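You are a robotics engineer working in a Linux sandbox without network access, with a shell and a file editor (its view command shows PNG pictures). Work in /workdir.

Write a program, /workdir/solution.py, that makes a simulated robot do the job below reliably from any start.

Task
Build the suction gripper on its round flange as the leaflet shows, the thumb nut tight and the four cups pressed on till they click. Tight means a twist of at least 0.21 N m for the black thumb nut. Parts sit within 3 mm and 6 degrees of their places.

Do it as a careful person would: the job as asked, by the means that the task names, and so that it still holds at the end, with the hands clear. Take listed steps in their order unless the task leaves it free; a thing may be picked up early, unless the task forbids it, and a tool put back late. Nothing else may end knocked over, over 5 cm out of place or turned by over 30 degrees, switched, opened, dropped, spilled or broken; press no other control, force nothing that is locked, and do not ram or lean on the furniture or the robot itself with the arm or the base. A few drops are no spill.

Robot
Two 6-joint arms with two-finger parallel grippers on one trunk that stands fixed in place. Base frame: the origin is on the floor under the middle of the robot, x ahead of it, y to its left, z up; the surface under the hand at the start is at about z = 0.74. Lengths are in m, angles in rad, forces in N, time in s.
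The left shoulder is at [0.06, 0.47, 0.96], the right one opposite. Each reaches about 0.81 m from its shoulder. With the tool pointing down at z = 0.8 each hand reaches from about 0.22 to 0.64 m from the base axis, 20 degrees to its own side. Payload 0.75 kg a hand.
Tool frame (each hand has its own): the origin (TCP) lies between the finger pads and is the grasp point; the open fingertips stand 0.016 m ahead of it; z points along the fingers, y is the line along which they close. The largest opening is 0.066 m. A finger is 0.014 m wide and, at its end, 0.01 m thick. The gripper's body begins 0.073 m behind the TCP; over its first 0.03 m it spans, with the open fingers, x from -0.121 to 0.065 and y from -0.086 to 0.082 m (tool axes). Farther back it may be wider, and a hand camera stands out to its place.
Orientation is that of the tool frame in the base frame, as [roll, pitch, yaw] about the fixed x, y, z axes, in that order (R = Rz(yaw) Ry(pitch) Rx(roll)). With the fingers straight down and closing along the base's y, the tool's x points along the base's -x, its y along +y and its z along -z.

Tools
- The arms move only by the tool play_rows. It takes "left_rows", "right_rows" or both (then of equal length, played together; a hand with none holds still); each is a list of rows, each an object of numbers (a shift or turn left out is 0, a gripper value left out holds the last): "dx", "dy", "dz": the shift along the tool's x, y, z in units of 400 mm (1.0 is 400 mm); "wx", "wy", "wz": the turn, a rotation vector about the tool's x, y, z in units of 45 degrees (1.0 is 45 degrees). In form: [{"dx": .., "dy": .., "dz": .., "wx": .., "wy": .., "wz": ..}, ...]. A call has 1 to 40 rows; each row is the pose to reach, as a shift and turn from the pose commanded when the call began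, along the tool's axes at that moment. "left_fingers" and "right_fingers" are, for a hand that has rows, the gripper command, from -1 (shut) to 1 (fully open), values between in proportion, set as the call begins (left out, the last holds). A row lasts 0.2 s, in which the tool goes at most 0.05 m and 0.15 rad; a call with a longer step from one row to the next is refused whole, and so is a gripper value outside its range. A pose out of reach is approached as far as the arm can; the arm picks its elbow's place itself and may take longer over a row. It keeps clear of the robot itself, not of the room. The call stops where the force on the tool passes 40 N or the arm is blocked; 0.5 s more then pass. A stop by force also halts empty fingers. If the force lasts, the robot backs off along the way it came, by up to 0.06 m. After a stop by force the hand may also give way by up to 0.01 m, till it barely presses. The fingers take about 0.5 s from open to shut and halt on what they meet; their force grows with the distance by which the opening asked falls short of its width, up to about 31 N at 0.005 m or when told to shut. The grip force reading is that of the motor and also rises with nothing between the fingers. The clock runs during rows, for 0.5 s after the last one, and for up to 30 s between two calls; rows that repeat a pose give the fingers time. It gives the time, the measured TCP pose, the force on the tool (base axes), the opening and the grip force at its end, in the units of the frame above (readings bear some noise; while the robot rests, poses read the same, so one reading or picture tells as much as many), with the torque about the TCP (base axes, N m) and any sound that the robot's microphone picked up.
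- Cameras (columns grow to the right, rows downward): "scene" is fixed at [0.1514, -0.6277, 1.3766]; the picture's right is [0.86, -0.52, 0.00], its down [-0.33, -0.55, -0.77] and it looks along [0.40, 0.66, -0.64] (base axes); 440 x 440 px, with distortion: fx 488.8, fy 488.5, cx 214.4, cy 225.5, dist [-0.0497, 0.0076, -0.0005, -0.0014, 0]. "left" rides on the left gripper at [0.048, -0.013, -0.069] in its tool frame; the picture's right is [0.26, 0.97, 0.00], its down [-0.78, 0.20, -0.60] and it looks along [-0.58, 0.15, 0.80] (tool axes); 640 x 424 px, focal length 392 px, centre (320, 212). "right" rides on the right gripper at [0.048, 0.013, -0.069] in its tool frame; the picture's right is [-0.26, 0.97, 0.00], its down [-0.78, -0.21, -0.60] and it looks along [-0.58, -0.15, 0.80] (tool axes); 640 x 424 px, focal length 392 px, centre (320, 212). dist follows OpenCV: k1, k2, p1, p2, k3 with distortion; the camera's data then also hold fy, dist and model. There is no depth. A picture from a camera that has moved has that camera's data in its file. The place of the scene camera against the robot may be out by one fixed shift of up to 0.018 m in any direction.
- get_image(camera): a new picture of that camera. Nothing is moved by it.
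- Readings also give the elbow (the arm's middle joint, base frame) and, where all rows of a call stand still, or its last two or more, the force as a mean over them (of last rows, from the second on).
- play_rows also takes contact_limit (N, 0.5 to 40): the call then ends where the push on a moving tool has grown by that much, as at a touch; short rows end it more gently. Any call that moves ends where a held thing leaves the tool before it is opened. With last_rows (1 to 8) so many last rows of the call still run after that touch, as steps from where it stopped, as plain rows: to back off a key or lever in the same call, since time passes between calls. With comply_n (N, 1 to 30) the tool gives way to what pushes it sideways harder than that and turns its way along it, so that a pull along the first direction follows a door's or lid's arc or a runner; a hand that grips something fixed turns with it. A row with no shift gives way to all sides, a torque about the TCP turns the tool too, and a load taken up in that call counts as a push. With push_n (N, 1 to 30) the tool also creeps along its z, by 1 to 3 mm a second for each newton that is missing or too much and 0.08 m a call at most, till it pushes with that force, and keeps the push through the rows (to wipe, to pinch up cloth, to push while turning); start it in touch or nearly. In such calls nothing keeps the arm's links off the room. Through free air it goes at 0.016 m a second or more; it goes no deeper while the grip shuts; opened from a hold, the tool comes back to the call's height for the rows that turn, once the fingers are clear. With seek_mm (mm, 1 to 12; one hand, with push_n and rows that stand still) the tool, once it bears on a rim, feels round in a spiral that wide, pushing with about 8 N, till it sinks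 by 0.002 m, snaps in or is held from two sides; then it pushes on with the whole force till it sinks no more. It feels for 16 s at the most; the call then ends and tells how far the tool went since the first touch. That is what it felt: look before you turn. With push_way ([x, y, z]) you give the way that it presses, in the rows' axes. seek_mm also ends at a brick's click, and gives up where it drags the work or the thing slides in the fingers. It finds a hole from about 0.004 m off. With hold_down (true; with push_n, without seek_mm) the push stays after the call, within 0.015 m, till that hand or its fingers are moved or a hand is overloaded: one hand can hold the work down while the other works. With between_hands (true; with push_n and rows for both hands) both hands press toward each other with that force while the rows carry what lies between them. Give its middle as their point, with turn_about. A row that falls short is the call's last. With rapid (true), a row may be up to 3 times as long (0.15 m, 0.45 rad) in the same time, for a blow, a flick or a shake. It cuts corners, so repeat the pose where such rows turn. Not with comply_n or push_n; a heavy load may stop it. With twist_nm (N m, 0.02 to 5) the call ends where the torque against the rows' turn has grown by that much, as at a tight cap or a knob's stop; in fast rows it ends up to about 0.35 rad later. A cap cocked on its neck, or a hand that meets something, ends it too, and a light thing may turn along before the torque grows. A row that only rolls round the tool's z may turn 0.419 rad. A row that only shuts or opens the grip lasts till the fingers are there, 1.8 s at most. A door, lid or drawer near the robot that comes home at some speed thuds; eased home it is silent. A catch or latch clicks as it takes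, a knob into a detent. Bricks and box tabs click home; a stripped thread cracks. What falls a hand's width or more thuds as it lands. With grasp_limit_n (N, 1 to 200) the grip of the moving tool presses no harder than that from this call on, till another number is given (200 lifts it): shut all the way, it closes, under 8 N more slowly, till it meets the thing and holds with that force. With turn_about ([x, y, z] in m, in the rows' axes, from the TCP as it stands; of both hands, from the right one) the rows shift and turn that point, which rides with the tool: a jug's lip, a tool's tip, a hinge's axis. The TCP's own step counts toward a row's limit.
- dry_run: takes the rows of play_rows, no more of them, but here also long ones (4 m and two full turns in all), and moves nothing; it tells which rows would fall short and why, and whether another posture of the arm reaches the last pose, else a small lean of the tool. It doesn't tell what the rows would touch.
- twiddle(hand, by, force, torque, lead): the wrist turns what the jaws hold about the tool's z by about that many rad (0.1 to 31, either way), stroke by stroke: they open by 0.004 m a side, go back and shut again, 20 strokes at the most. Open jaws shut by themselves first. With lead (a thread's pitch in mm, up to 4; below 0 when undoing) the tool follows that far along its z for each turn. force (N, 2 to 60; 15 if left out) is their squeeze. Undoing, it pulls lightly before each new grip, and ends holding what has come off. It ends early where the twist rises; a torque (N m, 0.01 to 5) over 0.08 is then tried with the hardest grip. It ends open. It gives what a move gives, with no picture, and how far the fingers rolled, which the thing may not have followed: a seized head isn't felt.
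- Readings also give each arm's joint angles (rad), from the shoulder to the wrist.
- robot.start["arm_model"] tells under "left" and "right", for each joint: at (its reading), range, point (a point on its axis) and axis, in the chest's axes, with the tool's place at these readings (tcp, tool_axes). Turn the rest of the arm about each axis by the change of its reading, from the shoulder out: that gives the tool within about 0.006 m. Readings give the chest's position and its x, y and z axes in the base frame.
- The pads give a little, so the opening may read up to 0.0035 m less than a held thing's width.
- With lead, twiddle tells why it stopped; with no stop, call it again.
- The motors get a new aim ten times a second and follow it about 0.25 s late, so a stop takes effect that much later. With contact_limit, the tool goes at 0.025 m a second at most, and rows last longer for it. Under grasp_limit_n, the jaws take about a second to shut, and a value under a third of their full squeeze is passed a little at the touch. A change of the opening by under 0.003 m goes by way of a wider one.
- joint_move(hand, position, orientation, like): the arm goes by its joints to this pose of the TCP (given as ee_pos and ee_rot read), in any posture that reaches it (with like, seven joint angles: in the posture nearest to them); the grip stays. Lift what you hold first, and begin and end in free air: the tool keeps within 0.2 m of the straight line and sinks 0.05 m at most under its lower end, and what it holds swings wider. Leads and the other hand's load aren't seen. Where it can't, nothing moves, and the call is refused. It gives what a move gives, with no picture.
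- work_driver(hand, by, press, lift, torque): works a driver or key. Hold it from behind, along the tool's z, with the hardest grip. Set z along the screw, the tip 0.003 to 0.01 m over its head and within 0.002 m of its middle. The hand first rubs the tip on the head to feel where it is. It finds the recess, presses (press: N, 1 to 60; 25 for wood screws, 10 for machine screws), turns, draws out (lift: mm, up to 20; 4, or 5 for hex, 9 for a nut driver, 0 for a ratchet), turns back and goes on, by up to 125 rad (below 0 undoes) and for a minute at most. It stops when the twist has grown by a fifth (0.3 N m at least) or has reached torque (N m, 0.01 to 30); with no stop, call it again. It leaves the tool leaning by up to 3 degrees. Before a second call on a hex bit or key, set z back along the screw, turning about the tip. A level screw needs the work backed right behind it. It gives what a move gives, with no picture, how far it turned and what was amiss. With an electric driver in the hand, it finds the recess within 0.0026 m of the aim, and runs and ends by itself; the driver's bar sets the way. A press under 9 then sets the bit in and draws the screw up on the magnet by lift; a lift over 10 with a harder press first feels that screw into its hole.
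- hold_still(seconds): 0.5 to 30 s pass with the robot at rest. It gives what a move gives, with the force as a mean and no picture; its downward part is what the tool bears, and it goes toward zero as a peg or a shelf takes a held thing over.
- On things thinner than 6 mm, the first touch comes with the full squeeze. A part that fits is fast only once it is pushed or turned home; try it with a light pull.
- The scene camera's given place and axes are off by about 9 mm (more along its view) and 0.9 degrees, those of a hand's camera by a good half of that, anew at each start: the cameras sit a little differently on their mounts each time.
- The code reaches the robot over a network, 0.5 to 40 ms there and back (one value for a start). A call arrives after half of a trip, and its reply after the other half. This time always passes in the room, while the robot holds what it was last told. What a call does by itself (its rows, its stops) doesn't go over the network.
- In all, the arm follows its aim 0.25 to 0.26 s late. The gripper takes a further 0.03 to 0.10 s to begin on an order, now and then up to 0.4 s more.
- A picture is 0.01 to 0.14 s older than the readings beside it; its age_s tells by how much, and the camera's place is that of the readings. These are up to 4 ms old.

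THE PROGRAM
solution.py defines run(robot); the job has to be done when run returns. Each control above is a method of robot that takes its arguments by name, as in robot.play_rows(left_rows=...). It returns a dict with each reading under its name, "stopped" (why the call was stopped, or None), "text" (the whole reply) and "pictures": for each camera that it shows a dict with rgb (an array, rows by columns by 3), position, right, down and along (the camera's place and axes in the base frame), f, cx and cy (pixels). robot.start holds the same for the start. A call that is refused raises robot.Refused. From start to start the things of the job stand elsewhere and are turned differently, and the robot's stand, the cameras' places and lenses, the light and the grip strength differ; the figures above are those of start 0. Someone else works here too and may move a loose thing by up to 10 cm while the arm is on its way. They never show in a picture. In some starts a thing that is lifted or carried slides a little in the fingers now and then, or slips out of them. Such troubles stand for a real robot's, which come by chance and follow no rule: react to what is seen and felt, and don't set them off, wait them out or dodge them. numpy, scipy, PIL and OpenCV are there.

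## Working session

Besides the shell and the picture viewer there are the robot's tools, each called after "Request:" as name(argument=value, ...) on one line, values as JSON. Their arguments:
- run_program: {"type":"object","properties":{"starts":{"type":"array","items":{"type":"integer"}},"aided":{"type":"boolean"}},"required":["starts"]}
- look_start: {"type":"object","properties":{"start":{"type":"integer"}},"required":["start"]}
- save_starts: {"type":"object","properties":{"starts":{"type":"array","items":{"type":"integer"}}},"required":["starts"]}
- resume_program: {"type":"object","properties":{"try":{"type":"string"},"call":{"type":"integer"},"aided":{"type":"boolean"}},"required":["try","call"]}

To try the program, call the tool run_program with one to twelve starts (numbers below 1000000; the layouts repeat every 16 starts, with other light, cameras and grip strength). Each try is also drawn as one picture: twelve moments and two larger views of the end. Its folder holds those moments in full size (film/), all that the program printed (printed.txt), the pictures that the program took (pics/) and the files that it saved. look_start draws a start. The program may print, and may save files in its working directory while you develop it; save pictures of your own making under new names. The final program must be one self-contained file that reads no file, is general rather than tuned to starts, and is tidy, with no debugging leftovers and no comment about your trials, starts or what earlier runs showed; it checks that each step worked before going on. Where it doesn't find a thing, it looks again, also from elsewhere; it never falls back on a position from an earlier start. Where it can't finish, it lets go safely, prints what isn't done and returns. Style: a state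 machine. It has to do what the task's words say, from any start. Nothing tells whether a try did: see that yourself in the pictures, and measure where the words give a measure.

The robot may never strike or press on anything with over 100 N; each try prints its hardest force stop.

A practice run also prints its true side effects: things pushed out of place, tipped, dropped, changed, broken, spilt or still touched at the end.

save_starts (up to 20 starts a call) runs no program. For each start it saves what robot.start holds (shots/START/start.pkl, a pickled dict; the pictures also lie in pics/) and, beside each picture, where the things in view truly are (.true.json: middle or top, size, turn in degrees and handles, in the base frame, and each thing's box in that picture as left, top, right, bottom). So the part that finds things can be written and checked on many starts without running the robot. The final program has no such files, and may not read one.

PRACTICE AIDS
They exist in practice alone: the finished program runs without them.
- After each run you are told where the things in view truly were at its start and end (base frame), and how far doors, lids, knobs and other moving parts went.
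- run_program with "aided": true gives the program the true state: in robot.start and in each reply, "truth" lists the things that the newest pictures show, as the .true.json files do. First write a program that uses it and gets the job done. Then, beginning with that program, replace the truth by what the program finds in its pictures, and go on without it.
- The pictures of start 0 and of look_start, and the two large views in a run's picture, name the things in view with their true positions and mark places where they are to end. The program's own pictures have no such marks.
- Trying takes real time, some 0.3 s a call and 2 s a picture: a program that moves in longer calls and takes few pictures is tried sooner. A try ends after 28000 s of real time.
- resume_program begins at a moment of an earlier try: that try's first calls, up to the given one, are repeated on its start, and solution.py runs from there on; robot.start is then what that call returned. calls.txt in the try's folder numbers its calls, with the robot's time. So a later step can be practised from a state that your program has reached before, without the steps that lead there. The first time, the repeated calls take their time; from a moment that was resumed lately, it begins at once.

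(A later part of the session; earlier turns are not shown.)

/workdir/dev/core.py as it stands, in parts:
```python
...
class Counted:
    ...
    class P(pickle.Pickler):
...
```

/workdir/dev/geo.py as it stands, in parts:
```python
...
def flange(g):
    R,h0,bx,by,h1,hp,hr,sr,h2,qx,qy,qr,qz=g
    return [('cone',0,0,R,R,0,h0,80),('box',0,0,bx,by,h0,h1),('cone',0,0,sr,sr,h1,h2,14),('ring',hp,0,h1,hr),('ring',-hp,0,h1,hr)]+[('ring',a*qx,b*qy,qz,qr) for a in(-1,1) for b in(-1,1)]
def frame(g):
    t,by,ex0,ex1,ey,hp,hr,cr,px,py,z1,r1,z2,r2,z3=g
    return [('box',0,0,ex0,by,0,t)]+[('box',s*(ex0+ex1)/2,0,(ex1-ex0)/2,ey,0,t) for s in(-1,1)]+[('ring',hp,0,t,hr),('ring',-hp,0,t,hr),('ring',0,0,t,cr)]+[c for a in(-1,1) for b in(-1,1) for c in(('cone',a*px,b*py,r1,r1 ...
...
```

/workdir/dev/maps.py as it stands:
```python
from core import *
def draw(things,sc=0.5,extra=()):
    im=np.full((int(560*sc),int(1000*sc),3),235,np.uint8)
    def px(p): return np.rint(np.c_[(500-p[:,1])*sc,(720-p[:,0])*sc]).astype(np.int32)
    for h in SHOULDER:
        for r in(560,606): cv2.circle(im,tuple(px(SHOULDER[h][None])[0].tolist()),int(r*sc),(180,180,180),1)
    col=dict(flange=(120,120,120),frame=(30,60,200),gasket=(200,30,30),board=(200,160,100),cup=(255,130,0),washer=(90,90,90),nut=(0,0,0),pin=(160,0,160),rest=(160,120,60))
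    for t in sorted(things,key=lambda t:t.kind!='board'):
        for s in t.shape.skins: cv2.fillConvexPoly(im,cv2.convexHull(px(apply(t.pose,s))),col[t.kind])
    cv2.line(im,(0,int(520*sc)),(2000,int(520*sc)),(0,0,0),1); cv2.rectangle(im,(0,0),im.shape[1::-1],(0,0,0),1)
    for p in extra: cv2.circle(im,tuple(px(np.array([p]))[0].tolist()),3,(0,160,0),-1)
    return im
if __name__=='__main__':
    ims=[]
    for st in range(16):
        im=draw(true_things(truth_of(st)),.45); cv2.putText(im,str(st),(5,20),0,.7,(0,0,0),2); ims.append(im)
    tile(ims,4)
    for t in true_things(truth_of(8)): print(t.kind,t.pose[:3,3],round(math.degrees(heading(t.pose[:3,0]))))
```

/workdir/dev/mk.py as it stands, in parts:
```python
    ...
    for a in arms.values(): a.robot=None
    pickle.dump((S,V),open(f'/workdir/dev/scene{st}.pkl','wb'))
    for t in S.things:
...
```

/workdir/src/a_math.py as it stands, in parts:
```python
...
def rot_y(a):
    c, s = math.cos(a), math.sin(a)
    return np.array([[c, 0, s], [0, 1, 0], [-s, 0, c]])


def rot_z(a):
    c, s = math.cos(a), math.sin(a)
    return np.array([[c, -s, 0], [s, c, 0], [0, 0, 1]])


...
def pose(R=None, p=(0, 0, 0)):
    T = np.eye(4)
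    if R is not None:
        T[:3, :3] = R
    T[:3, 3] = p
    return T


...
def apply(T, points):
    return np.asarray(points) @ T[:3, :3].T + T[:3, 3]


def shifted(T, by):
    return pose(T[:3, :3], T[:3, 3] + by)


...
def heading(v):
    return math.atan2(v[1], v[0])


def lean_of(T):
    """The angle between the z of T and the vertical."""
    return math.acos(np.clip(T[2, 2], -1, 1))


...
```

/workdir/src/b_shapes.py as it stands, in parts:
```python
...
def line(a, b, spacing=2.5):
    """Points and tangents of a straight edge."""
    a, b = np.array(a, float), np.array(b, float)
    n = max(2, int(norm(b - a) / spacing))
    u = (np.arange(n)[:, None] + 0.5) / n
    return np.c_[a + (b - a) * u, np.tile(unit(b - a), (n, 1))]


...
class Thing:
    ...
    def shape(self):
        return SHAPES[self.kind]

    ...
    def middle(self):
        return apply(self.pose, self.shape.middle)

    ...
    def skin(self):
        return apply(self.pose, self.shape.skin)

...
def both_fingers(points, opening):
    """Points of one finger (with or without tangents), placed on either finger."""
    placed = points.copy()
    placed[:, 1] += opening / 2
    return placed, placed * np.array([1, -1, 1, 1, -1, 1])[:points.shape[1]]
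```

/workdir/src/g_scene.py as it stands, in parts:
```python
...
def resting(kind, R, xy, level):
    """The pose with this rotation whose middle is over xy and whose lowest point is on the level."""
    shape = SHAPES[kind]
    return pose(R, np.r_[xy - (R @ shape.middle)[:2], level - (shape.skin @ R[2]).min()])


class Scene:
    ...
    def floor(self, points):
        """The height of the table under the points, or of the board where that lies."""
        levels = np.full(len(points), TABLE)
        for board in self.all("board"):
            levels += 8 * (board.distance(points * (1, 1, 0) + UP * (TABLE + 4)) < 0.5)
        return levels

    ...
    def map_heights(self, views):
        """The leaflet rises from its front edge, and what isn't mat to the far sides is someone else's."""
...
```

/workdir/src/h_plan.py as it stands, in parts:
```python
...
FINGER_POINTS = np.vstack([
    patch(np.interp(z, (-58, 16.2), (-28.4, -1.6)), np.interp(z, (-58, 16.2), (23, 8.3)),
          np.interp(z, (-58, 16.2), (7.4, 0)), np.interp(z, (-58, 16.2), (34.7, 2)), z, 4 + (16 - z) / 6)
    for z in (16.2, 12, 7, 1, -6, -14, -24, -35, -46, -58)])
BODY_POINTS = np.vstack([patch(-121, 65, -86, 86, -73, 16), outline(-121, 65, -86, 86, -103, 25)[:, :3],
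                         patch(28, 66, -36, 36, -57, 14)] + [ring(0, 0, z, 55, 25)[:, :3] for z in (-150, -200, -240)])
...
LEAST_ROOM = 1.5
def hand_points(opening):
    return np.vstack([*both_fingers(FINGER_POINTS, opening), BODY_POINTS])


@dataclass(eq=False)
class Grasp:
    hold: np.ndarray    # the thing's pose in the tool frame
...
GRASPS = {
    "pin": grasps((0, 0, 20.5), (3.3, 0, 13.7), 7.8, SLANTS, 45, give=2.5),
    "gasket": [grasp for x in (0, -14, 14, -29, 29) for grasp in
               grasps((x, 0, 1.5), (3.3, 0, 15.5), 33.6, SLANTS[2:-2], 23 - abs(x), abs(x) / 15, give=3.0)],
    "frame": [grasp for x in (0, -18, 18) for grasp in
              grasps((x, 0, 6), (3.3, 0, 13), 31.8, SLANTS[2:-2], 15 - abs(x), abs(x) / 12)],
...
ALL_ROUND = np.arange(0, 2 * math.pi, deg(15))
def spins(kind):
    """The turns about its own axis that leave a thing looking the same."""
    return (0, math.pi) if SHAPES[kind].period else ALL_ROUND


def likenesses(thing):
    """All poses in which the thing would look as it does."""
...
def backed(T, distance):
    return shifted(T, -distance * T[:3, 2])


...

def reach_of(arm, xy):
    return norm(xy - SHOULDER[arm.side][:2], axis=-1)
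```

```bash
cd /workdir; python3 - <<'E'
s=open('src/h_plan.py').read()
a=s.index('@dataclass\nclass Stance'); 
s=s[:a]+'''def reach_of(arm, xy):
    return norm(xy - SHOULDER[arm.side][:2], axis=-1)


@dataclass
class Stance:
    """Poses of the hand and the thing, how far the fingers are to open there, and what speaks against it."""
    cost: float = math.inf
    tool: np.ndarray = None
    thing: np.ndarray = None
    opening: float = 0.0


@dataclass(eq=False)
class Seat:
    """Where a part belongs on the flange or the frame."""
    kind: str
    base: str
    place: tuple
    entry: float        # how far above its seat the part meets the hole, stud or barb
    enough: float       # how near to its seat it has to be brought
    part: Thing = None
    fast: bool = False  # whether the part has clicked or been tightened
    tries: int = 0


def leaflet():
    return ([Seat("pin", "flange", (x, 0, 28), 14, 5) for x in (-HOLE_X, HOLE_X)]
            + [Seat("gasket", "flange", (0, 0, 42), 32, 5), Seat("frame", "flange", (0, 0, 46), 28, 2),
               Seat("washer", "flange", (0, 0, 58), 16, 4), Seat("nut", "flange", (0, 0, 62), 12, 8.5)]
            + [Seat("cup", "frame", (x, y, 25.2), 11, 0) for x, y in BARBS])


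@dataclass
class Errand:
    """A thing to be taken to its seat, or else to a spot on the table."""
    cost: float = math.inf
    arm: Arm = None
    thing: Thing = None
    grasp: Grasp = None
    take: Stance = None
    seat: Seat = None
    spot: np.ndarray = None
    tilt: float = 0.0


def cheapest(options):
    return min(options, key=lambda option: option.cost)


class Planner:
    """Finds errands, and poses for them that are in reach and keep clear of everything."""

    def __init__(self, scene):
        self.scene = scene
        self.arms = list(scene.arms.values())

    def seat_pose(self, seat):
        base = self.scene.all(seat.base)[0].pose
        return pose(rot_z(heading(base[:3, 0])), apply(base, seat.place))

    # stances

    def over_floor(self, T, opening):
        """The pose, drawn back as far as it takes to keep the fingertips off the floor; and how far that is."""
        points = apply(T, np.vstack(both_fingers(FINGER_POINTS, opening)))
        short = max((self.scene.floor(points) + 0.7 - points[:, 2]).max(), 0) / -T[2, 2]
        return backed(T, short), short

    def crowding(self, T, opening, ignored=()):
        """What speaks against the hand being at T and backing away from there."""
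        points = apply(T, hand_points(opening))
        body = points[-len(BODY_POINTS):]
        room = min(self.scene.room(np.vstack([points, points - 25 * T[:3, 2]]), ignored),
                   (body[:, 2] - self.scene.floor(body)).min() - 4)
        return math.inf if room < LEAST_ROOM else max(9 - room, 0) ** 2 / 10

    def stance(self, arm, grasp, poses, bound, ignored=(), clear_by=0.0):
        """The best way to hold a thing in one of these poses, if one costs less than the bound."""
        best, tools = Stance(bound), [T @ inv(grasp.hold) for T in poses]
        for cost, k in sorted((strain(arm, T), k) for k, T in enumerate(tools)):
            for spare in (16, 10, 6):
                if cost >= best.cost:
                    break
                opening = min(grasp.width + spare, WIDEST)
                T, short = self.over_floor(tools[k], opening)
                if short <= grasp.give:
                    crowding = self.crowding(shifted(T, UP * clear_by), opening, ignored)
                    best = cheapest([best, Stance(cost + short / 3 + crowding, T, poses[k], opening)])
        return best if best.tool is not None else Stance()

    def taking(self, arm, thing, grasp, bound=math.inf):
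        return self.stance(arm, grasp, likenesses(thing), bound)

    def mounting(self, arm, thing, grasp, seat, bound=math.inf):
        poses = [self.seat_pose(seat) @ pose(rot_z(spin)) for spin in spins(seat.kind)]
        return self.stance(arm, grasp, poses, bound, thing.group, 7.0)

    def leaving(self, arm, thing, grasp, xy, tilt, bound=math.inf):
        """The stance with the thing on the table, tilted by that angle about the closing line."""
        poses = [resting(thing.kind, rot_z(turn) @ rot_y(tip), xy, TABLE) for turn in ALL_ROUND for tip in {tilt, -tilt}]
        return self.stance(arm, grasp, poses, bound, thing.group)

    # errands

    def direct(self, things, seats):
        """The best errand that takes one of the things to one of the seats."""
        best = Errand()
        for grasp in sorted((g for g in GRASPS[seats[0].kind] if g.exact), key=lambda g: g.hold[2, 2]):
            for arm in self.arms:
                takes = [self.taking(arm, thing, grasp, best.cost) for thing in things]
                take, thing = min(zip(takes, things), key=lambda pair: pair[0].cost)
                for seat in seats if take.cost < best.cost else ():
                    cost = take.cost + grasp.cost
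                    cost += self.mounting(arm, thing, grasp, seat, best.cost - cost).cost
                    best = cheapest([best, Errand(cost, arm, thing, grasp, take, seat)])
        return best

    def to_spot(self, thing, arm, spots, costs, tilts=(0.0,)):
        """The best errand that takes the thing to one of the spots, each of which has its cost."""
        shortlist, costs = [], costs.copy()
        while len(shortlist) < 6 and costs.min() < math.inf:
            shortlist.append((costs.min(), spots[costs.argmin()]))
            costs[norm(spots - shortlist[-1][1], axis=1) < 35] = math.inf
        best = Errand()
        for grasp in sorted(GRASPS[thing.kind], key=lambda g: g.cost + g.hold[2, 2]):
            take = self.taking(arm, thing, grasp, best.cost - grasp.cost)
            for (cost, spot), tilt in ((pair, tilt) for pair in shortlist for tilt in tilts):
                cost += take.cost + grasp.cost + 4 * tilt
                if cost < best.cost:
                    cost += self.leaving(arm, thing, grasp, spot, tilt, best.cost - cost).cost
                    best = cheapest([best, Errand(cost, arm, thing, grasp, take, None, spot, tilt)])
        return best

    def relay(self, thing, seats):
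        """The best errand that stands the thing upright and in the open for an arm that reaches the seats."""
        spots, room = self.free_spots(thing)
        near = {arm: min(reach_of(arm, self.seat_pose(seat)[:2, 3]) for seat in seats) for arm in self.arms}
        builders = [arm for arm in self.arms if near[arm] <= max(min(near.values()), 550)]
        costs = np.where(room > 8, np.maximum(45 - room, 0) ** 2 / 200, math.inf)
        costs += np.maximum(np.min([reach_of(arm, spots) for arm in builders], 0) - 500, 0) ** 2 / 900
        costs += norm(spots - thing.middle[:2], axis=1) / 500
        tilts = (0.0, deg(110)) if thing.kind == "cup" and lean_of(thing.pose) > deg(120) else (0.0,)
        return cheapest(self.to_spot(thing, arm, spots, costs + np.maximum(reach_of(arm, spots) - 520, 0) ** 2 / 1500, tilts)
                        for arm in self.arms)

    def move_flange(self, flange, parts):
        """An errand that takes the flange to a better place for building, if there is one worth the trouble."""
        spots, room = self.free_spots(flange, flange.middle[:2])
        reaches = {arm: reach_of(arm, spots) for arm in self.arms}
        costs = np.where((room > 8) & (spots[:, 0] > 280), np.maximum(45 - room, 0) ** 2 / 400, math.inf)
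        costs += np.maximum(np.min(list(reaches.values()), 0) - 500, 0) ** 2 / 900
        for part in parts:
            fetcher = min(self.arms, key=lambda arm: reach_of(arm, part.middle[:2]))
            costs += np.clip((reaches[fetcher] - 540) / 30, 0, 1)
        worth = np.where(costs < costs[-1] - 2, costs, math.inf)
        return cheapest(self.to_spot(flange, arm, spots, worth + np.maximum(reaches[arm] - 560, 0) ** 2 / 900)
                        for arm in self.arms)

    def free_spots(self, thing, *more):
        """Spots on the mat, and how far the thing would there be from the others."""
        spots = np.array([(x, y) for x in np.arange(265, 530, 10.0) for y in np.arange(-380, 381, 10.0)] + list(more))
        free = cv2.distanceTransform((self.scene.open & (self.scene.heights == 0)).astype(np.uint8), cv2.DIST_L2, 3)
        cells = np.rint((spots - CHART_FROM) / CELL).astype(int)
        room = free[cells[:, 1], cells[:, 0]] * CELL
        for other in self.scene.things:
            if other not in thing.group:
                shadow = cv2.convexHull(other.skin[:, :2].astype(np.float32))
                room = np.minimum(room, [-cv2.pointPolygonTest(shadow, spot, True) for spot in spots.tolist()])
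        return spots, room - max(member.shape.radius for member in thing.group)
'''
open('src/h_plan.py','w').write(s)
E
cat > dev/p1.py <<'E'
# offline: play the plan on a surveyed scene
from core import *
from maps import draw
import sys,time
def load(st):
    S,V=pickle.load(open(f'/workdir/dev/scene{st}.pkl','rb'))
    for t in S.things: t.riders=[]
    S.map_heights(V); return S,V
def desc(e,P):
    if e.cost==math.inf: return 'none'
    sl=math.degrees(math.acos(np.clip(-e.grasp.hold[2,2],-1,1)))
    return '%s %-6s (%d,%d) cost %.1f take %.1f lean %d open %d slant %d -> %s'%(e.arm.side[0],e.thing.kind,*e.thing.middle[:2],e.cost,e.take.cost,math.degrees(math.pi-lean_of(e.take.tool)),e.take.opening-e.grasp.width,sl,'seat' if e.seat else (e.spot,round(e.tilt,1)))
if __name__=='__main__':
  ims=[]
  for st in map(int,sys.argv[1:]):
    S,V=load(st); P=Planner(S); seats=leaflet(); fl=S.all('flange')[0]; print('== start',st,st%16); t0=time.time()
    def loose(k): return [t for t in S.all(k) if t not in fl.riders]
    e=P.move_flange(fl,[t for t in S.things if t.kind in GRASPS and t is not fl]); print(desc(e,P)); ex=[]
    if e.cost<math.inf: fl.put(P.leaving(e.arm,fl,e.grasp,e.spot,0).thing)
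    im=draw(S.things,.45); 
    for n in range(25):
        todo=[s for s in seats if not s.part]
        if not todo: break
        todo=[s for s in todo if s.kind==todo[0].kind]; L=loose(todo[0].kind)
        e=d=P.direct(L,todo)
        if e.cost>7:
            e=cheapest(P.relay(t,todo) for t in L); print('   direct:',desc(d,P))
        print(desc(e,P))
        if e.cost==math.inf:
            t=L[0]; todo[0].part=t; t.put(P.seat_pose(todo[0])); fl.riders.append(t); continue
        if e.seat: e.seat.part=e.thing; e.thing.put(P.seat_pose(e.seat)); fl.riders.append(e.thing)
        else:
            T=P.leaving(e.arm,e.thing,e.grasp,e.spot,e.tilt).thing
            if e.tilt: T=resting('cup',rot_z(heading(T[:3,2]))@rot_y(deg(70)),e.spot,TABLE)
            e.thing.put(T); ex.append(e.spot)
    print('time',round(time.time()-t0)); ims.append(im)
E
cd dev; export OMP_NUM_THREADS=1 OPENBLAS_NUM_THREADS=1; (python3 p1.py 16 1 19 21 22 23 > /tmp/a.txt 2>&1 &); python3 p1.py 26 27 28 29 30 31; sleep 3; cat /tmp/a.txt
```

```text
== start 26 10
none
l pin    (477,-24) cost 4.5 take 2.6 lean 30 open 16 slant 29 -> seat
   direct: r pin    (426,-189) cost 9.3 take 3.0 lean 37 open 16 slant 37 -> seat
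r pin    (426,-189) cost 1.9 take 0.2 lean 7 open 16 slant 7 -> (array([275.,  30.]), 0.0)
l pin    (275,30) cost 0.1 take 0.1 lean 0 open 16 slant 0 -> seat
l gasket (373,390) cost 0.3 take 0.3 lean 0 open 16 slant 0 -> seat
l frame  (536,358) cost 0.2 take 0.2 lean 0 open 15 slant 0 -> seat
l washer (374,87) cost 0.2 take 0.2 lean 0 open 16 slant 0 -> seat
   direct: none
r nut    (289,-175) cost 3.4 take 0.2 lean 7 open 16 slant 7 -> (array([315.,  20.]), 0.0)
l nut    (315,20) cost 0.2 take 0.2 lean 0 open 16 slant 0 -> seat
l cup    (292,85) cost 0.0 take 0.0 lean 0 open 16 slant 0 -> seat
l cup    (377,286) cost 0.1 take 0.1 lean 0 open 16 slant 0 -> seat
l cup    (276,-29) cost 0.6 take 0.6 lean 0 open 16 slant 0 -> seat
l cup    (540,130) cost 1.3 take 0.9 lean 15 open 16 slant 14 -> seat
time 14
== start 27 11
l flange (232,49) cost 5.4 take 0.1 lean 0 open 15 slant 0 -> (array([285.,  20.]), 0.0)
r pin    (276,-78) cost 0.2 take 0.1 lean 0 open 16 slant 0 -> seat
r pin    (446,-12) cost 2.1 take 1.5 lean 14 open 16 slant 14 -> seat
   direct: none
none
l frame  (401,174) cost 0.1 take 0.1 lean 0 open 15 slant 0 -> seat
r washer (444,-366) cost 0.5 take 0.1 lean 0 open 16 slant 0 -> seat
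   direct: none
r nut    (551,-106) cost 3.2 take 1.5 lean 22 open 16 slant 22 -> (array([ 505., -240.]), 0.0)
r nut    (505,-240) cost 0.7 take 0.2 lean 0 open 16 slant 0 -> seat
r cup    (370,-79) cost 0.1 take 0.1 lean 0 open 16 slant 0 -> seat
l cup    (402,60) cost 0.3 take 0.3 lean 0 open 16 slant 0 -> seat
r cup    (256,-237) cost 0.4 take 0.2 lean 7 open 16 slant 7 -> seat
l cup    (374,1) cost 4.7 take 4.7 lean 0 open 16 slant 0 -> seat
time 13
== start 28 12
none
l pin    (459,-58) cost 5.7 take 3.8 lean 30 open 16 slant 29 -> seat
   direct: l pin    (324,-157) cost 8.5 take 4.7 lean 37 open 16 slant 37 -> seat
r pin    (324,-157) cost 1.5 take 0.1 lean 0 open 16 slant 0 -> (array([265.,  30.]), 0.0)
l pin    (265,30) cost 0.2 take 0.1 lean 0 open 16 slant 0 -> seat
l gasket (413,156) cost 0.2 take 0.1 lean 0 open 16 slant 0 -> seat
l frame  (567,182) cost 4.1 take 3.5 lean 14 open 15 slant 14 -> seat
l washer (305,-9) cost 0.5 take 0.5 lean 0 open 16 slant 0 -> seat
   direct: none
l nut    (495,51) cost 2.6 take 1.6 lean 15 open 16 slant 14 -> (array([425., 130.]), 0.0)
l nut    (425,130) cost 0.2 take 0.2 lean 0 open 16 slant 0 -> seat
l cup    (349,67) cost 0.1 take 0.1 lean 0 open 16 slant 0 -> seat
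l cup    (436,42) cost 0.9 take 0.8 lean 7 open 16 slant 7 -> seat
l cup    (412,-39) cost 3.6 take 2.5 lean 22 open 16 slant 22 -> seat
   direct: l cup    (581,23) cost 8.8 take 5.8 lean 37 open 16 slant 37 -> seat
l cup    (581,23) cost 9.2 take 5.8 lean 37 open 16 slant 37 -> (array([445., 150.]), 0.0)
l cup    (445,150) cost 0.3 take 0.2 lean 7 open 16 slant 7 -> seat
time 20
== start 29 13
l flange (460,-12) cost 14.6 take 3.8 lean 22 open 16 slant 22 -> (array([385., 240.]), 0.0)
l pin    (368,-76) cost 2.8 take 1.8 lean 22 open 16 slant 22 -> seat
   direct: none
r pin    (584,-98) cost 11.0 take 3.0 lean 22 open 16 slant 22 -> (array([335.,  70.]), 0.0)
l pin    (335,70) cost 0.1 take 0.1 lean 0 open 16 slant 0 -> seat
l gasket (352,12) cost 0.5 take 0.5 lean 0 open 16 slant 0 -> seat
l frame  (495,162) cost 0.4 take 0.4 lean 0 open 15 slant 0 -> seat
   direct: none
r washer (495,-92) cost 5.4 take 1.2 lean 7 open 16 slant 7 -> (array([345.,  20.]), 0.0)
l washer (345,20) cost 0.3 take 0.3 lean 0 open 16 slant 0 -> seat
   direct: none
r nut    (313,-288) cost 5.3 take 0.2 lean 7 open 16 slant 7 -> (array([355.,  20.]), 0.0)
l nut    (355,20) cost 0.4 take 0.4 lean 0 open 16 slant 0 -> seat
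   direct: none
r cup    (461,-308) cost 5.1 take 0.1 lean 7 open 16 slant 7 -> (array([355.,  20.]), 0.0)
l cup    (355,20) cost 0.3 take 0.3 lean 0 open 16 slant 0 -> seat
   direct: none
r cup    (576,-335) cost 5.4 take 0.2 lean 7 open 16 slant 7 -> (array([355.,  20.]), 0.0)
l cup    (355,20) cost 0.3 take 0.3 lean 0 open 16 slant 0 -> seat
   direct: none
r cup    (600,-247) cost 5.6 take 0.8 lean 15 open 16 slant 14 -> (array([355.,  20.]), 0.0)
l cup    (355,20) cost 0.3 take 0.3 lean 0 open 16 slant 0 -> seat
   direct: none
r cup    (564,-29) cost 10.6 take 4.7 lean 30 open 16 slant 29 -> (array([355.,  20.]), 0.0)
l cup    (355,20) cost 0.3 take 0.3 lean 0 open 16 slant 0 -> seat
time 25
== start 30 14
none
l pin    (494,154) cost 0.3 take 0.3 lean 0 open 16 slant 0 -> seat
l pin    (517,103) cost 1.3 take 0.8 lean 15 open 16 slant 14 -> seat
l gasket (282,132) cost 3.4 take 1.9 lean 22 open 16 slant 22 -> seat
l frame  (439,311) cost 0.1 take 0.1 lean 0 open 15 slant 0 -> seat
l washer (289,22) cost 0.2 take 0.2 lean 0 open 16 slant 0 -> seat
   direct: none
r nut    (290,-145) cost 1.2 take 0.1 lean 0 open 16 slant 0 -> (array([295.,  10.]), 0.0)
l nut    (295,10) cost 0.3 take 0.3 lean 0 open 16 slant 0 -> seat
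l cup    (303,228) cost 0.1 take 0.1 lean 0 open 16 slant 0 -> seat
l cup    (525,63) cost 4.4 take 3.4 lean 22 open 16 slant 22 -> seat
l cup    (352,-62) cost 5.3 take 2.4 lean 32 open 16 slant 37 -> seat
   direct: r cup    (494,-264) cost 9.6 take 2.9 lean 37 open 16 slant 37 -> seat
r cup    (494,-264) cost 1.5 take 0.0 lean 0 open 16 slant 0 -> (array([295.,  10.]), 0.0)
l cup    (295,10) cost 0.2 take 0.2 lean 0 open 16 slant 0 -> seat
time 14
== start 31 15
l flange (556,66) cost 13.0 take 5.7 lean 30 open 16 slant 29 -> (array([405., 330.]), 0.0)
l pin    (273,136) cost 0.1 take 0.1 lean 0 open 16 slant 0 -> seat
l pin    (423,112) cost 0.2 take 0.2 lean 0 open 16 slant 0 -> seat
l gasket (301,-19) cost 0.8 take 0.8 lean 0 open 16 slant 0 -> seat
l frame  (565,328) cost 0.3 take 0.3 lean 0 open 15 slant 0 -> seat
   direct: none
r washer (352,-186) cost 0.8 take 0.1 lean 0 open 16 slant 0 -> (array([265.,  10.]), 0.0)
l washer (265,10) cost 0.2 take 0.2 lean 0 open 16 slant 0 -> seat
l nut    (466,192) cost 0.1 take 0.1 lean 0 open 16 slant 0 -> seat
l cup    (363,58) cost 0.1 take 0.1 lean 0 open 16 slant 0 -> seat
   direct: none
r cup    (374,-248) cost 0.8 take 0.0 lean 0 open 16 slant 0 -> (array([265.,  10.]), 0.0)
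l cup    (265,10) cost 0.1 take 0.1 lean 0 open 16 slant 0 -> seat
   direct: none
r cup    (487,-295) cost 1.0 take 0.0 lean 0 open 16 slant 0 -> (array([265.,  10.]), 0.0)
l cup    (265,10) cost 0.1 take 0.1 lean 0 open 16 slant 0 -> seat
   direct: none
r cup    (570,-94) cost 4.9 take 2.4 lean 30 open 16 slant 29 -> (array([265.,  10.]), 0.0)
l cup    (265,10) cost 0.1 take 0.1 lean 0 open 16 slant 0 -> seat
time 20
== start 16 0
r flange (467,49) cost 9.9 take 5.0 lean 30 open 16 slant 29 -> (array([ 355., -380.]), 0.0)
r pin    (424,-285) cost 0.1 take 0.1 lean 0 open 16 slant 0 -> seat
   direct: r pin    (368,154) cost 9.3 take 6.4 lean 37 open 16 slant 37 -> seat
l pin    (368,154) cost 3.6 take 0.1 lean 0 open 16 slant 0 -> (array([265.,  30.]), 0.0)
r pin    (265,30) cost 0.6 take 0.6 lean 0 open 16 slant 0 -> seat
   direct: r gasket (281,-43) cost 8.4 take 7.1 lean 22 open 16 slant 22 -> seat
r gasket (281,-43) cost 8.8 take 5.2 lean 15 open 16 slant 14 -> (array([ 495., -360.]), 0.0)
r gasket (495,-360) cost 0.1 take 0.1 lean 0 open 16 slant 0 -> seat
   direct: none
l frame  (498,256) cost 33.9 take 0.9 lean 15 open 15 slant 14 -> (array([465.,  30.]), 0.0)
   direct: none
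l frame  (465,30) cost 33.8 take 1.2 lean 14 open 15 slant 14 -> (array([465.,  30.]), 0.0)
   direct: none
l frame  (465,30) cost 33.8 take 1.2 lean 14 open 15 slant 14 -> (array([465.,  30.]), 0.0)
   direct: none
l frame  (465,30) cost 33.8 take 1.2 lean 14 open 15 slant 14 -> (array([465.,  30.]), 0.0)
   direct: none
l frame  (465,30) cost 33.8 take 1.2 lean 14 open 15 slant 14 -> (array([465.,  30.]), 0.0)
   direct: none
l frame  (465,30) cost 33.8 take 1.2 lean 14 open 15 slant 14 -> (array([465.,  30.]), 0.0)
   direct: none
l frame  (465,30) cost 33.8 take 1.2 lean 14 open 15 slant 14 -> (array([465.,  30.]), 0.0)
   direct: none
l frame  (465,30) cost 33.8 take 1.2 lean 14 open 15 slant 14 -> (array([465.,  30.]), 0.0)
   direct: none
l frame  (465,30) cost 33.8 take 1.2 lean 14 open 15 slant 14 -> (array([465.,  30.]), 0.0)
   direct: none
l frame  (465,30) cost 33.8 take 1.2 lean 14 open 15 slant 14 -> (array([465.,  30.]), 0.0)
   direct: none
l frame  (465,30) cost 33.8 take 1.2 lean 14 open 15 slant 14 -> (array([465.,  30.]), 0.0)
   direct: none
l frame  (465,30) cost 33.8 take 1.2 lean 14 open 15 slant 14 -> (array([465.,  30.]), 0.0)
   direct: none
l frame  (465,30) cost 33.8 take 1.2 lean 14 open 15 slant 14 -> (array([465.,  30.]), 0.0)
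   direct: none
l frame  (465,30) cost 33.8 take 1.2 lean 14 open 15 slant 14 -> (array([465.,  30.]), 0.0)
   direct: none
l frame  (465,30) cost 33.8 take 1.2 lean 14 open 15 slant 14 -> (array([465.,  30.]), 0.0)
   direct: none
l frame  (465,30) cost 33.8 take 1.2 lean 14 open 15 slant 14 -> (array([465.,  30.]), 0.0)
   direct: none
l frame  (465,30) cost 33.8 take 1.2 lean 14 open 15 slant 14 -> (array([465.,  30.]), 0.0)
   direct: none
l frame  (465,30) cost 33.8 take 1.2 lean 14 open 15 slant 14 -> (array([465.,  30.]), 0.0)
   direct: none
l frame  (465,30) cost 33.8 take 1.2 lean 14 open 15 slant 14 -> (array([465.,  30.]), 0.0)
   direct: none
l frame  (465,30) cost 33.8 take 1.2 lean 14 open 15 slant 14 -> (array([465.,  30.]), 0.0)
time 25
== start 1 1
none
l pin    (280,-25) cost 0.5 take 0.4 lean 7 open 16 slant 7 -> seat
   direct: r pin    (424,-237) cost 13.2 take 4.3 lean 44 open 16 slant 45 -> seat
r pin    (424,-237) cost 1.3 take 0.1 lean 0 open 16 slant 0 -> (array([295.,  10.]), 0.0)
l pin    (295,10) cost 0.2 take 0.2 lean 0 open 16 slant 0 -> seat
l gasket (536,168) cost 2.2 take 1.7 lean 2 open 16 slant 14 -> seat
l frame  (468,299) cost 0.1 take 0.1 lean 0 open 15 slant 0 -> seat
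   direct: r washer (371,-192) cost 9.8 take 1.7 lean 22 open 16 slant 22 -> seat
r washer (371,-192) cost 1.3 take 0.1 lean 0 open 16 slant 0 -> (array([295.,  10.]), 0.0)
l washer (295,10) cost 0.3 take 0.3 lean 0 open 16 slant 0 -> seat
l nut    (509,140) cost 2.0 take 2.0 lean 0 open 16 slant 0 -> seat
l cup    (456,97) cost 0.6 take 0.6 lean 0 open 16 slant 0 -> seat
r cup    (314,-149) cost 4.8 take 1.9 lean 29 open 16 slant 29 -> seat
l cup    (541,28) cost 5.4 take 3.5 lean 30 open 16 slant 29 -> seat
   direct: none
r cup    (562,-149) cost 3.0 take 1.1 lean 15 open 16 slant 14 -> (array([295.,  10.]), 0.0)
l cup    (295,10) cost 0.4 take 0.3 lean 7 open 16 slant 7 -> seat
time 20
== start 19 3
r flange (399,3) cost 8.1 take 1.7 lean 15 open 16 slant 14 -> (array([ 375., -380.]), 0.0)
r pin    (378,-101) cost 0.1 take 0.1 lean 0 open 16 slant 0 -> seat
r pin    (586,-246) cost 0.8 take 0.7 lean 7 open 16 slant 7 -> seat
   direct: none
l gasket (332,147) cost 9.3 take 2.8 lean 21 open 16 slant 0 -> (array([355., -10.]), 0.0)
r gasket (355,-10) cost 0.8 take 0.7 lean 7 open 16 slant 7 -> seat
   direct: none
l frame  (497,244) cost 10.3 take 0.8 lean 15 open 15 slant 14 -> (array([385., -10.]), 0.0)
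r frame  (385,-10) cost 1.5 take 1.3 lean 7 open 15 slant 7 -> seat
r washer (399,-243) cost 0.1 take 0.1 lean 0 open 16 slant 0 -> seat
   direct: none
r nut    (529,-57) cost 3.6 take 1.9 lean 22 open 16 slant 22 -> (array([375., -80.]), 0.0)
r nut    (375,-80) cost 0.2 take 0.2 lean 0 open 16 slant 0 -> seat
r cup    (334,-169) cost 0.0 take 0.0 lean 0 open 16 slant 0 -> seat
   direct: r cup    (536,4) cost 7.1 take 5.3 lean 30 open 16 slant 29 -> seat
l cup    (434,114) cost 3.2 take 0.2 lean 7 open 16 slant 7 -> (array([335., -20.]), 0.0)
r cup    (335,-20) cost 0.2 take 0.2 lean 0 open 16 slant 0 -> seat
   direct: r cup    (536,4) cost 7.1 take 5.3 lean 30 open 16 slant 29 -> seat
l cup    (505,121) cost 3.7 take 0.6 lean 7 open 16 slant 7 -> (array([335., -20.]), 0.0)
r cup    (335,-20) cost 0.2 take 0.2 lean 0 open 16 slant 0 -> seat
   direct: r cup    (536,4) cost 7.1 take 5.3 lean 30 open 16 slant 29 -> seat
r cup    (536,4) cost 7.5 take 5.3 lean 30 open 16 slant 29 -> (array([375., -80.]), 0.0)
r cup    (375,-80) cost 0.1 take 0.1 lean 0 open 16 slant 0 -> seat
time 15
== start 21 5
r flange (517,-56) cost 6.1 take 2.2 lean 22 open 16 slant 22 -> (array([305.,  10.]), 0.0)
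r pin    (368,-60) cost 0.3 take 0.2 lean 0 open 16 slant 0 -> seat
r pin    (254,-39) cost 0.5 take 0.2 lean 7 open 16 slant 7 -> seat
l gasket (320,199) cost 0.3 take 0.2 lean 0 open 16 slant 0 -> seat
l frame  (537,145) cost 3.4 take 2.9 lean 14 open 15 slant 14 -> seat
r washer (393,-412) cost 0.5 take 0.2 lean 0 open 16 slant 0 -> seat
l nut    (406,2) cost 5.2 take 5.2 lean 0 open 16 slant 0 -> seat
r cup    (317,-106) cost 0.0 take 0.0 lean 0 open 16 slant 0 -> seat
r cup    (343,-208) cost 0.0 take 0.0 lean 0 open 16 slant 0 -> seat
r cup    (267,-185) cost 0.6 take 0.1 lean 7 open 16 slant 7 -> seat
r cup    (503,-304) cost 2.2 take 1.1 lean 22 open 16 slant 22 -> seat
time 11
== start 22 6
l flange (540,206) cost 3.9 take 0.4 lean 7 open 16 slant 7 -> (array([295., -10.]), 0.0)
l pin    (389,93) cost 0.2 take 0.1 lean 0 open 16 slant 0 -> seat
l pin    (419,2) cost 1.4 take 0.8 lean 14 open 16 slant 14 -> seat
l gasket (296,266) cost 0.5 take 0.4 lean 0 open 16 slant 0 -> seat
   direct: none
l frame  (554,9) cost 7.4 take 5.1 lean 29 open 15 slant 29 -> (array([475., 190.]), 0.0)
l frame  (475,190) cost 0.3 take 0.2 lean 0 open 15 slant 0 -> seat
r washer (554,-172) cost 1.7 take 1.2 lean 15 open 16 slant 14 -> seat
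r nut    (306,-158) cost 0.1 take 0.1 lean 0 open 16 slant 0 -> seat
r cup    (428,-164) cost 0.0 take 0.0 lean 0 open 16 slant 0 -> seat
r cup    (294,-255) cost 0.1 take 0.1 lean 0 open 16 slant 0 -> seat
r cup    (376,-31) cost 1.6 take 1.1 lean 15 open 16 slant 14 -> seat
   direct: none
l cup    (404,-48) cost 14.1 take 4.5 lean 28 open 16 slant 127 -> (array([395., 100.]), 1.9)
   direct: none
none
time 18
== start 23 7
none
l pin    (412,72) cost 0.3 take 0.3 lean 0 open 16 slant 0 -> seat
   direct: r pin    (507,-122) cost 10.9 take 4.4 lean 45 open 16 slant 45 -> seat
r pin    (507,-122) cost 3.7 take 0.6 lean 7 open 16 slant 7 -> (array([265., -20.]), 0.0)
l pin    (265,-20) cost 0.3 take 0.3 lean 0 open 16 slant 0 -> seat
l gasket (358,397) cost 0.3 take 0.3 lean 0 open 16 slant 0 -> seat
l frame  (517,356) cost 0.1 take 0.1 lean 0 open 15 slant 0 -> seat
   direct: none
r washer (384,-151) cost 4.5 take 0.1 lean 0 open 16 slant 0 -> (array([265., -30.]), 0.0)
l washer (265,-30) cost 0.7 take 0.7 lean 0 open 16 slant 0 -> seat
l nut    (319,89) cost 0.1 take 0.1 lean 0 open 16 slant 0 -> seat
l cup    (307,11) cost 0.2 take 0.2 lean 0 open 16 slant 0 -> seat
l cup    (575,197) cost 1.3 take 0.8 lean 15 open 16 slant 14 -> seat
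l cup    (325,-104) cost 3.8 take 2.7 lean 22 open 16 slant 22 -> seat
   direct: none
r cup    (628,-104) cost 11.5 take 4.5 lean 37 open 16 slant 37 -> (array([335.,  30.]), 0.0)
l cup    (335,30) cost 0.2 take 0.2 lean 0 open 16 slant 0 -> seat
time 16
```

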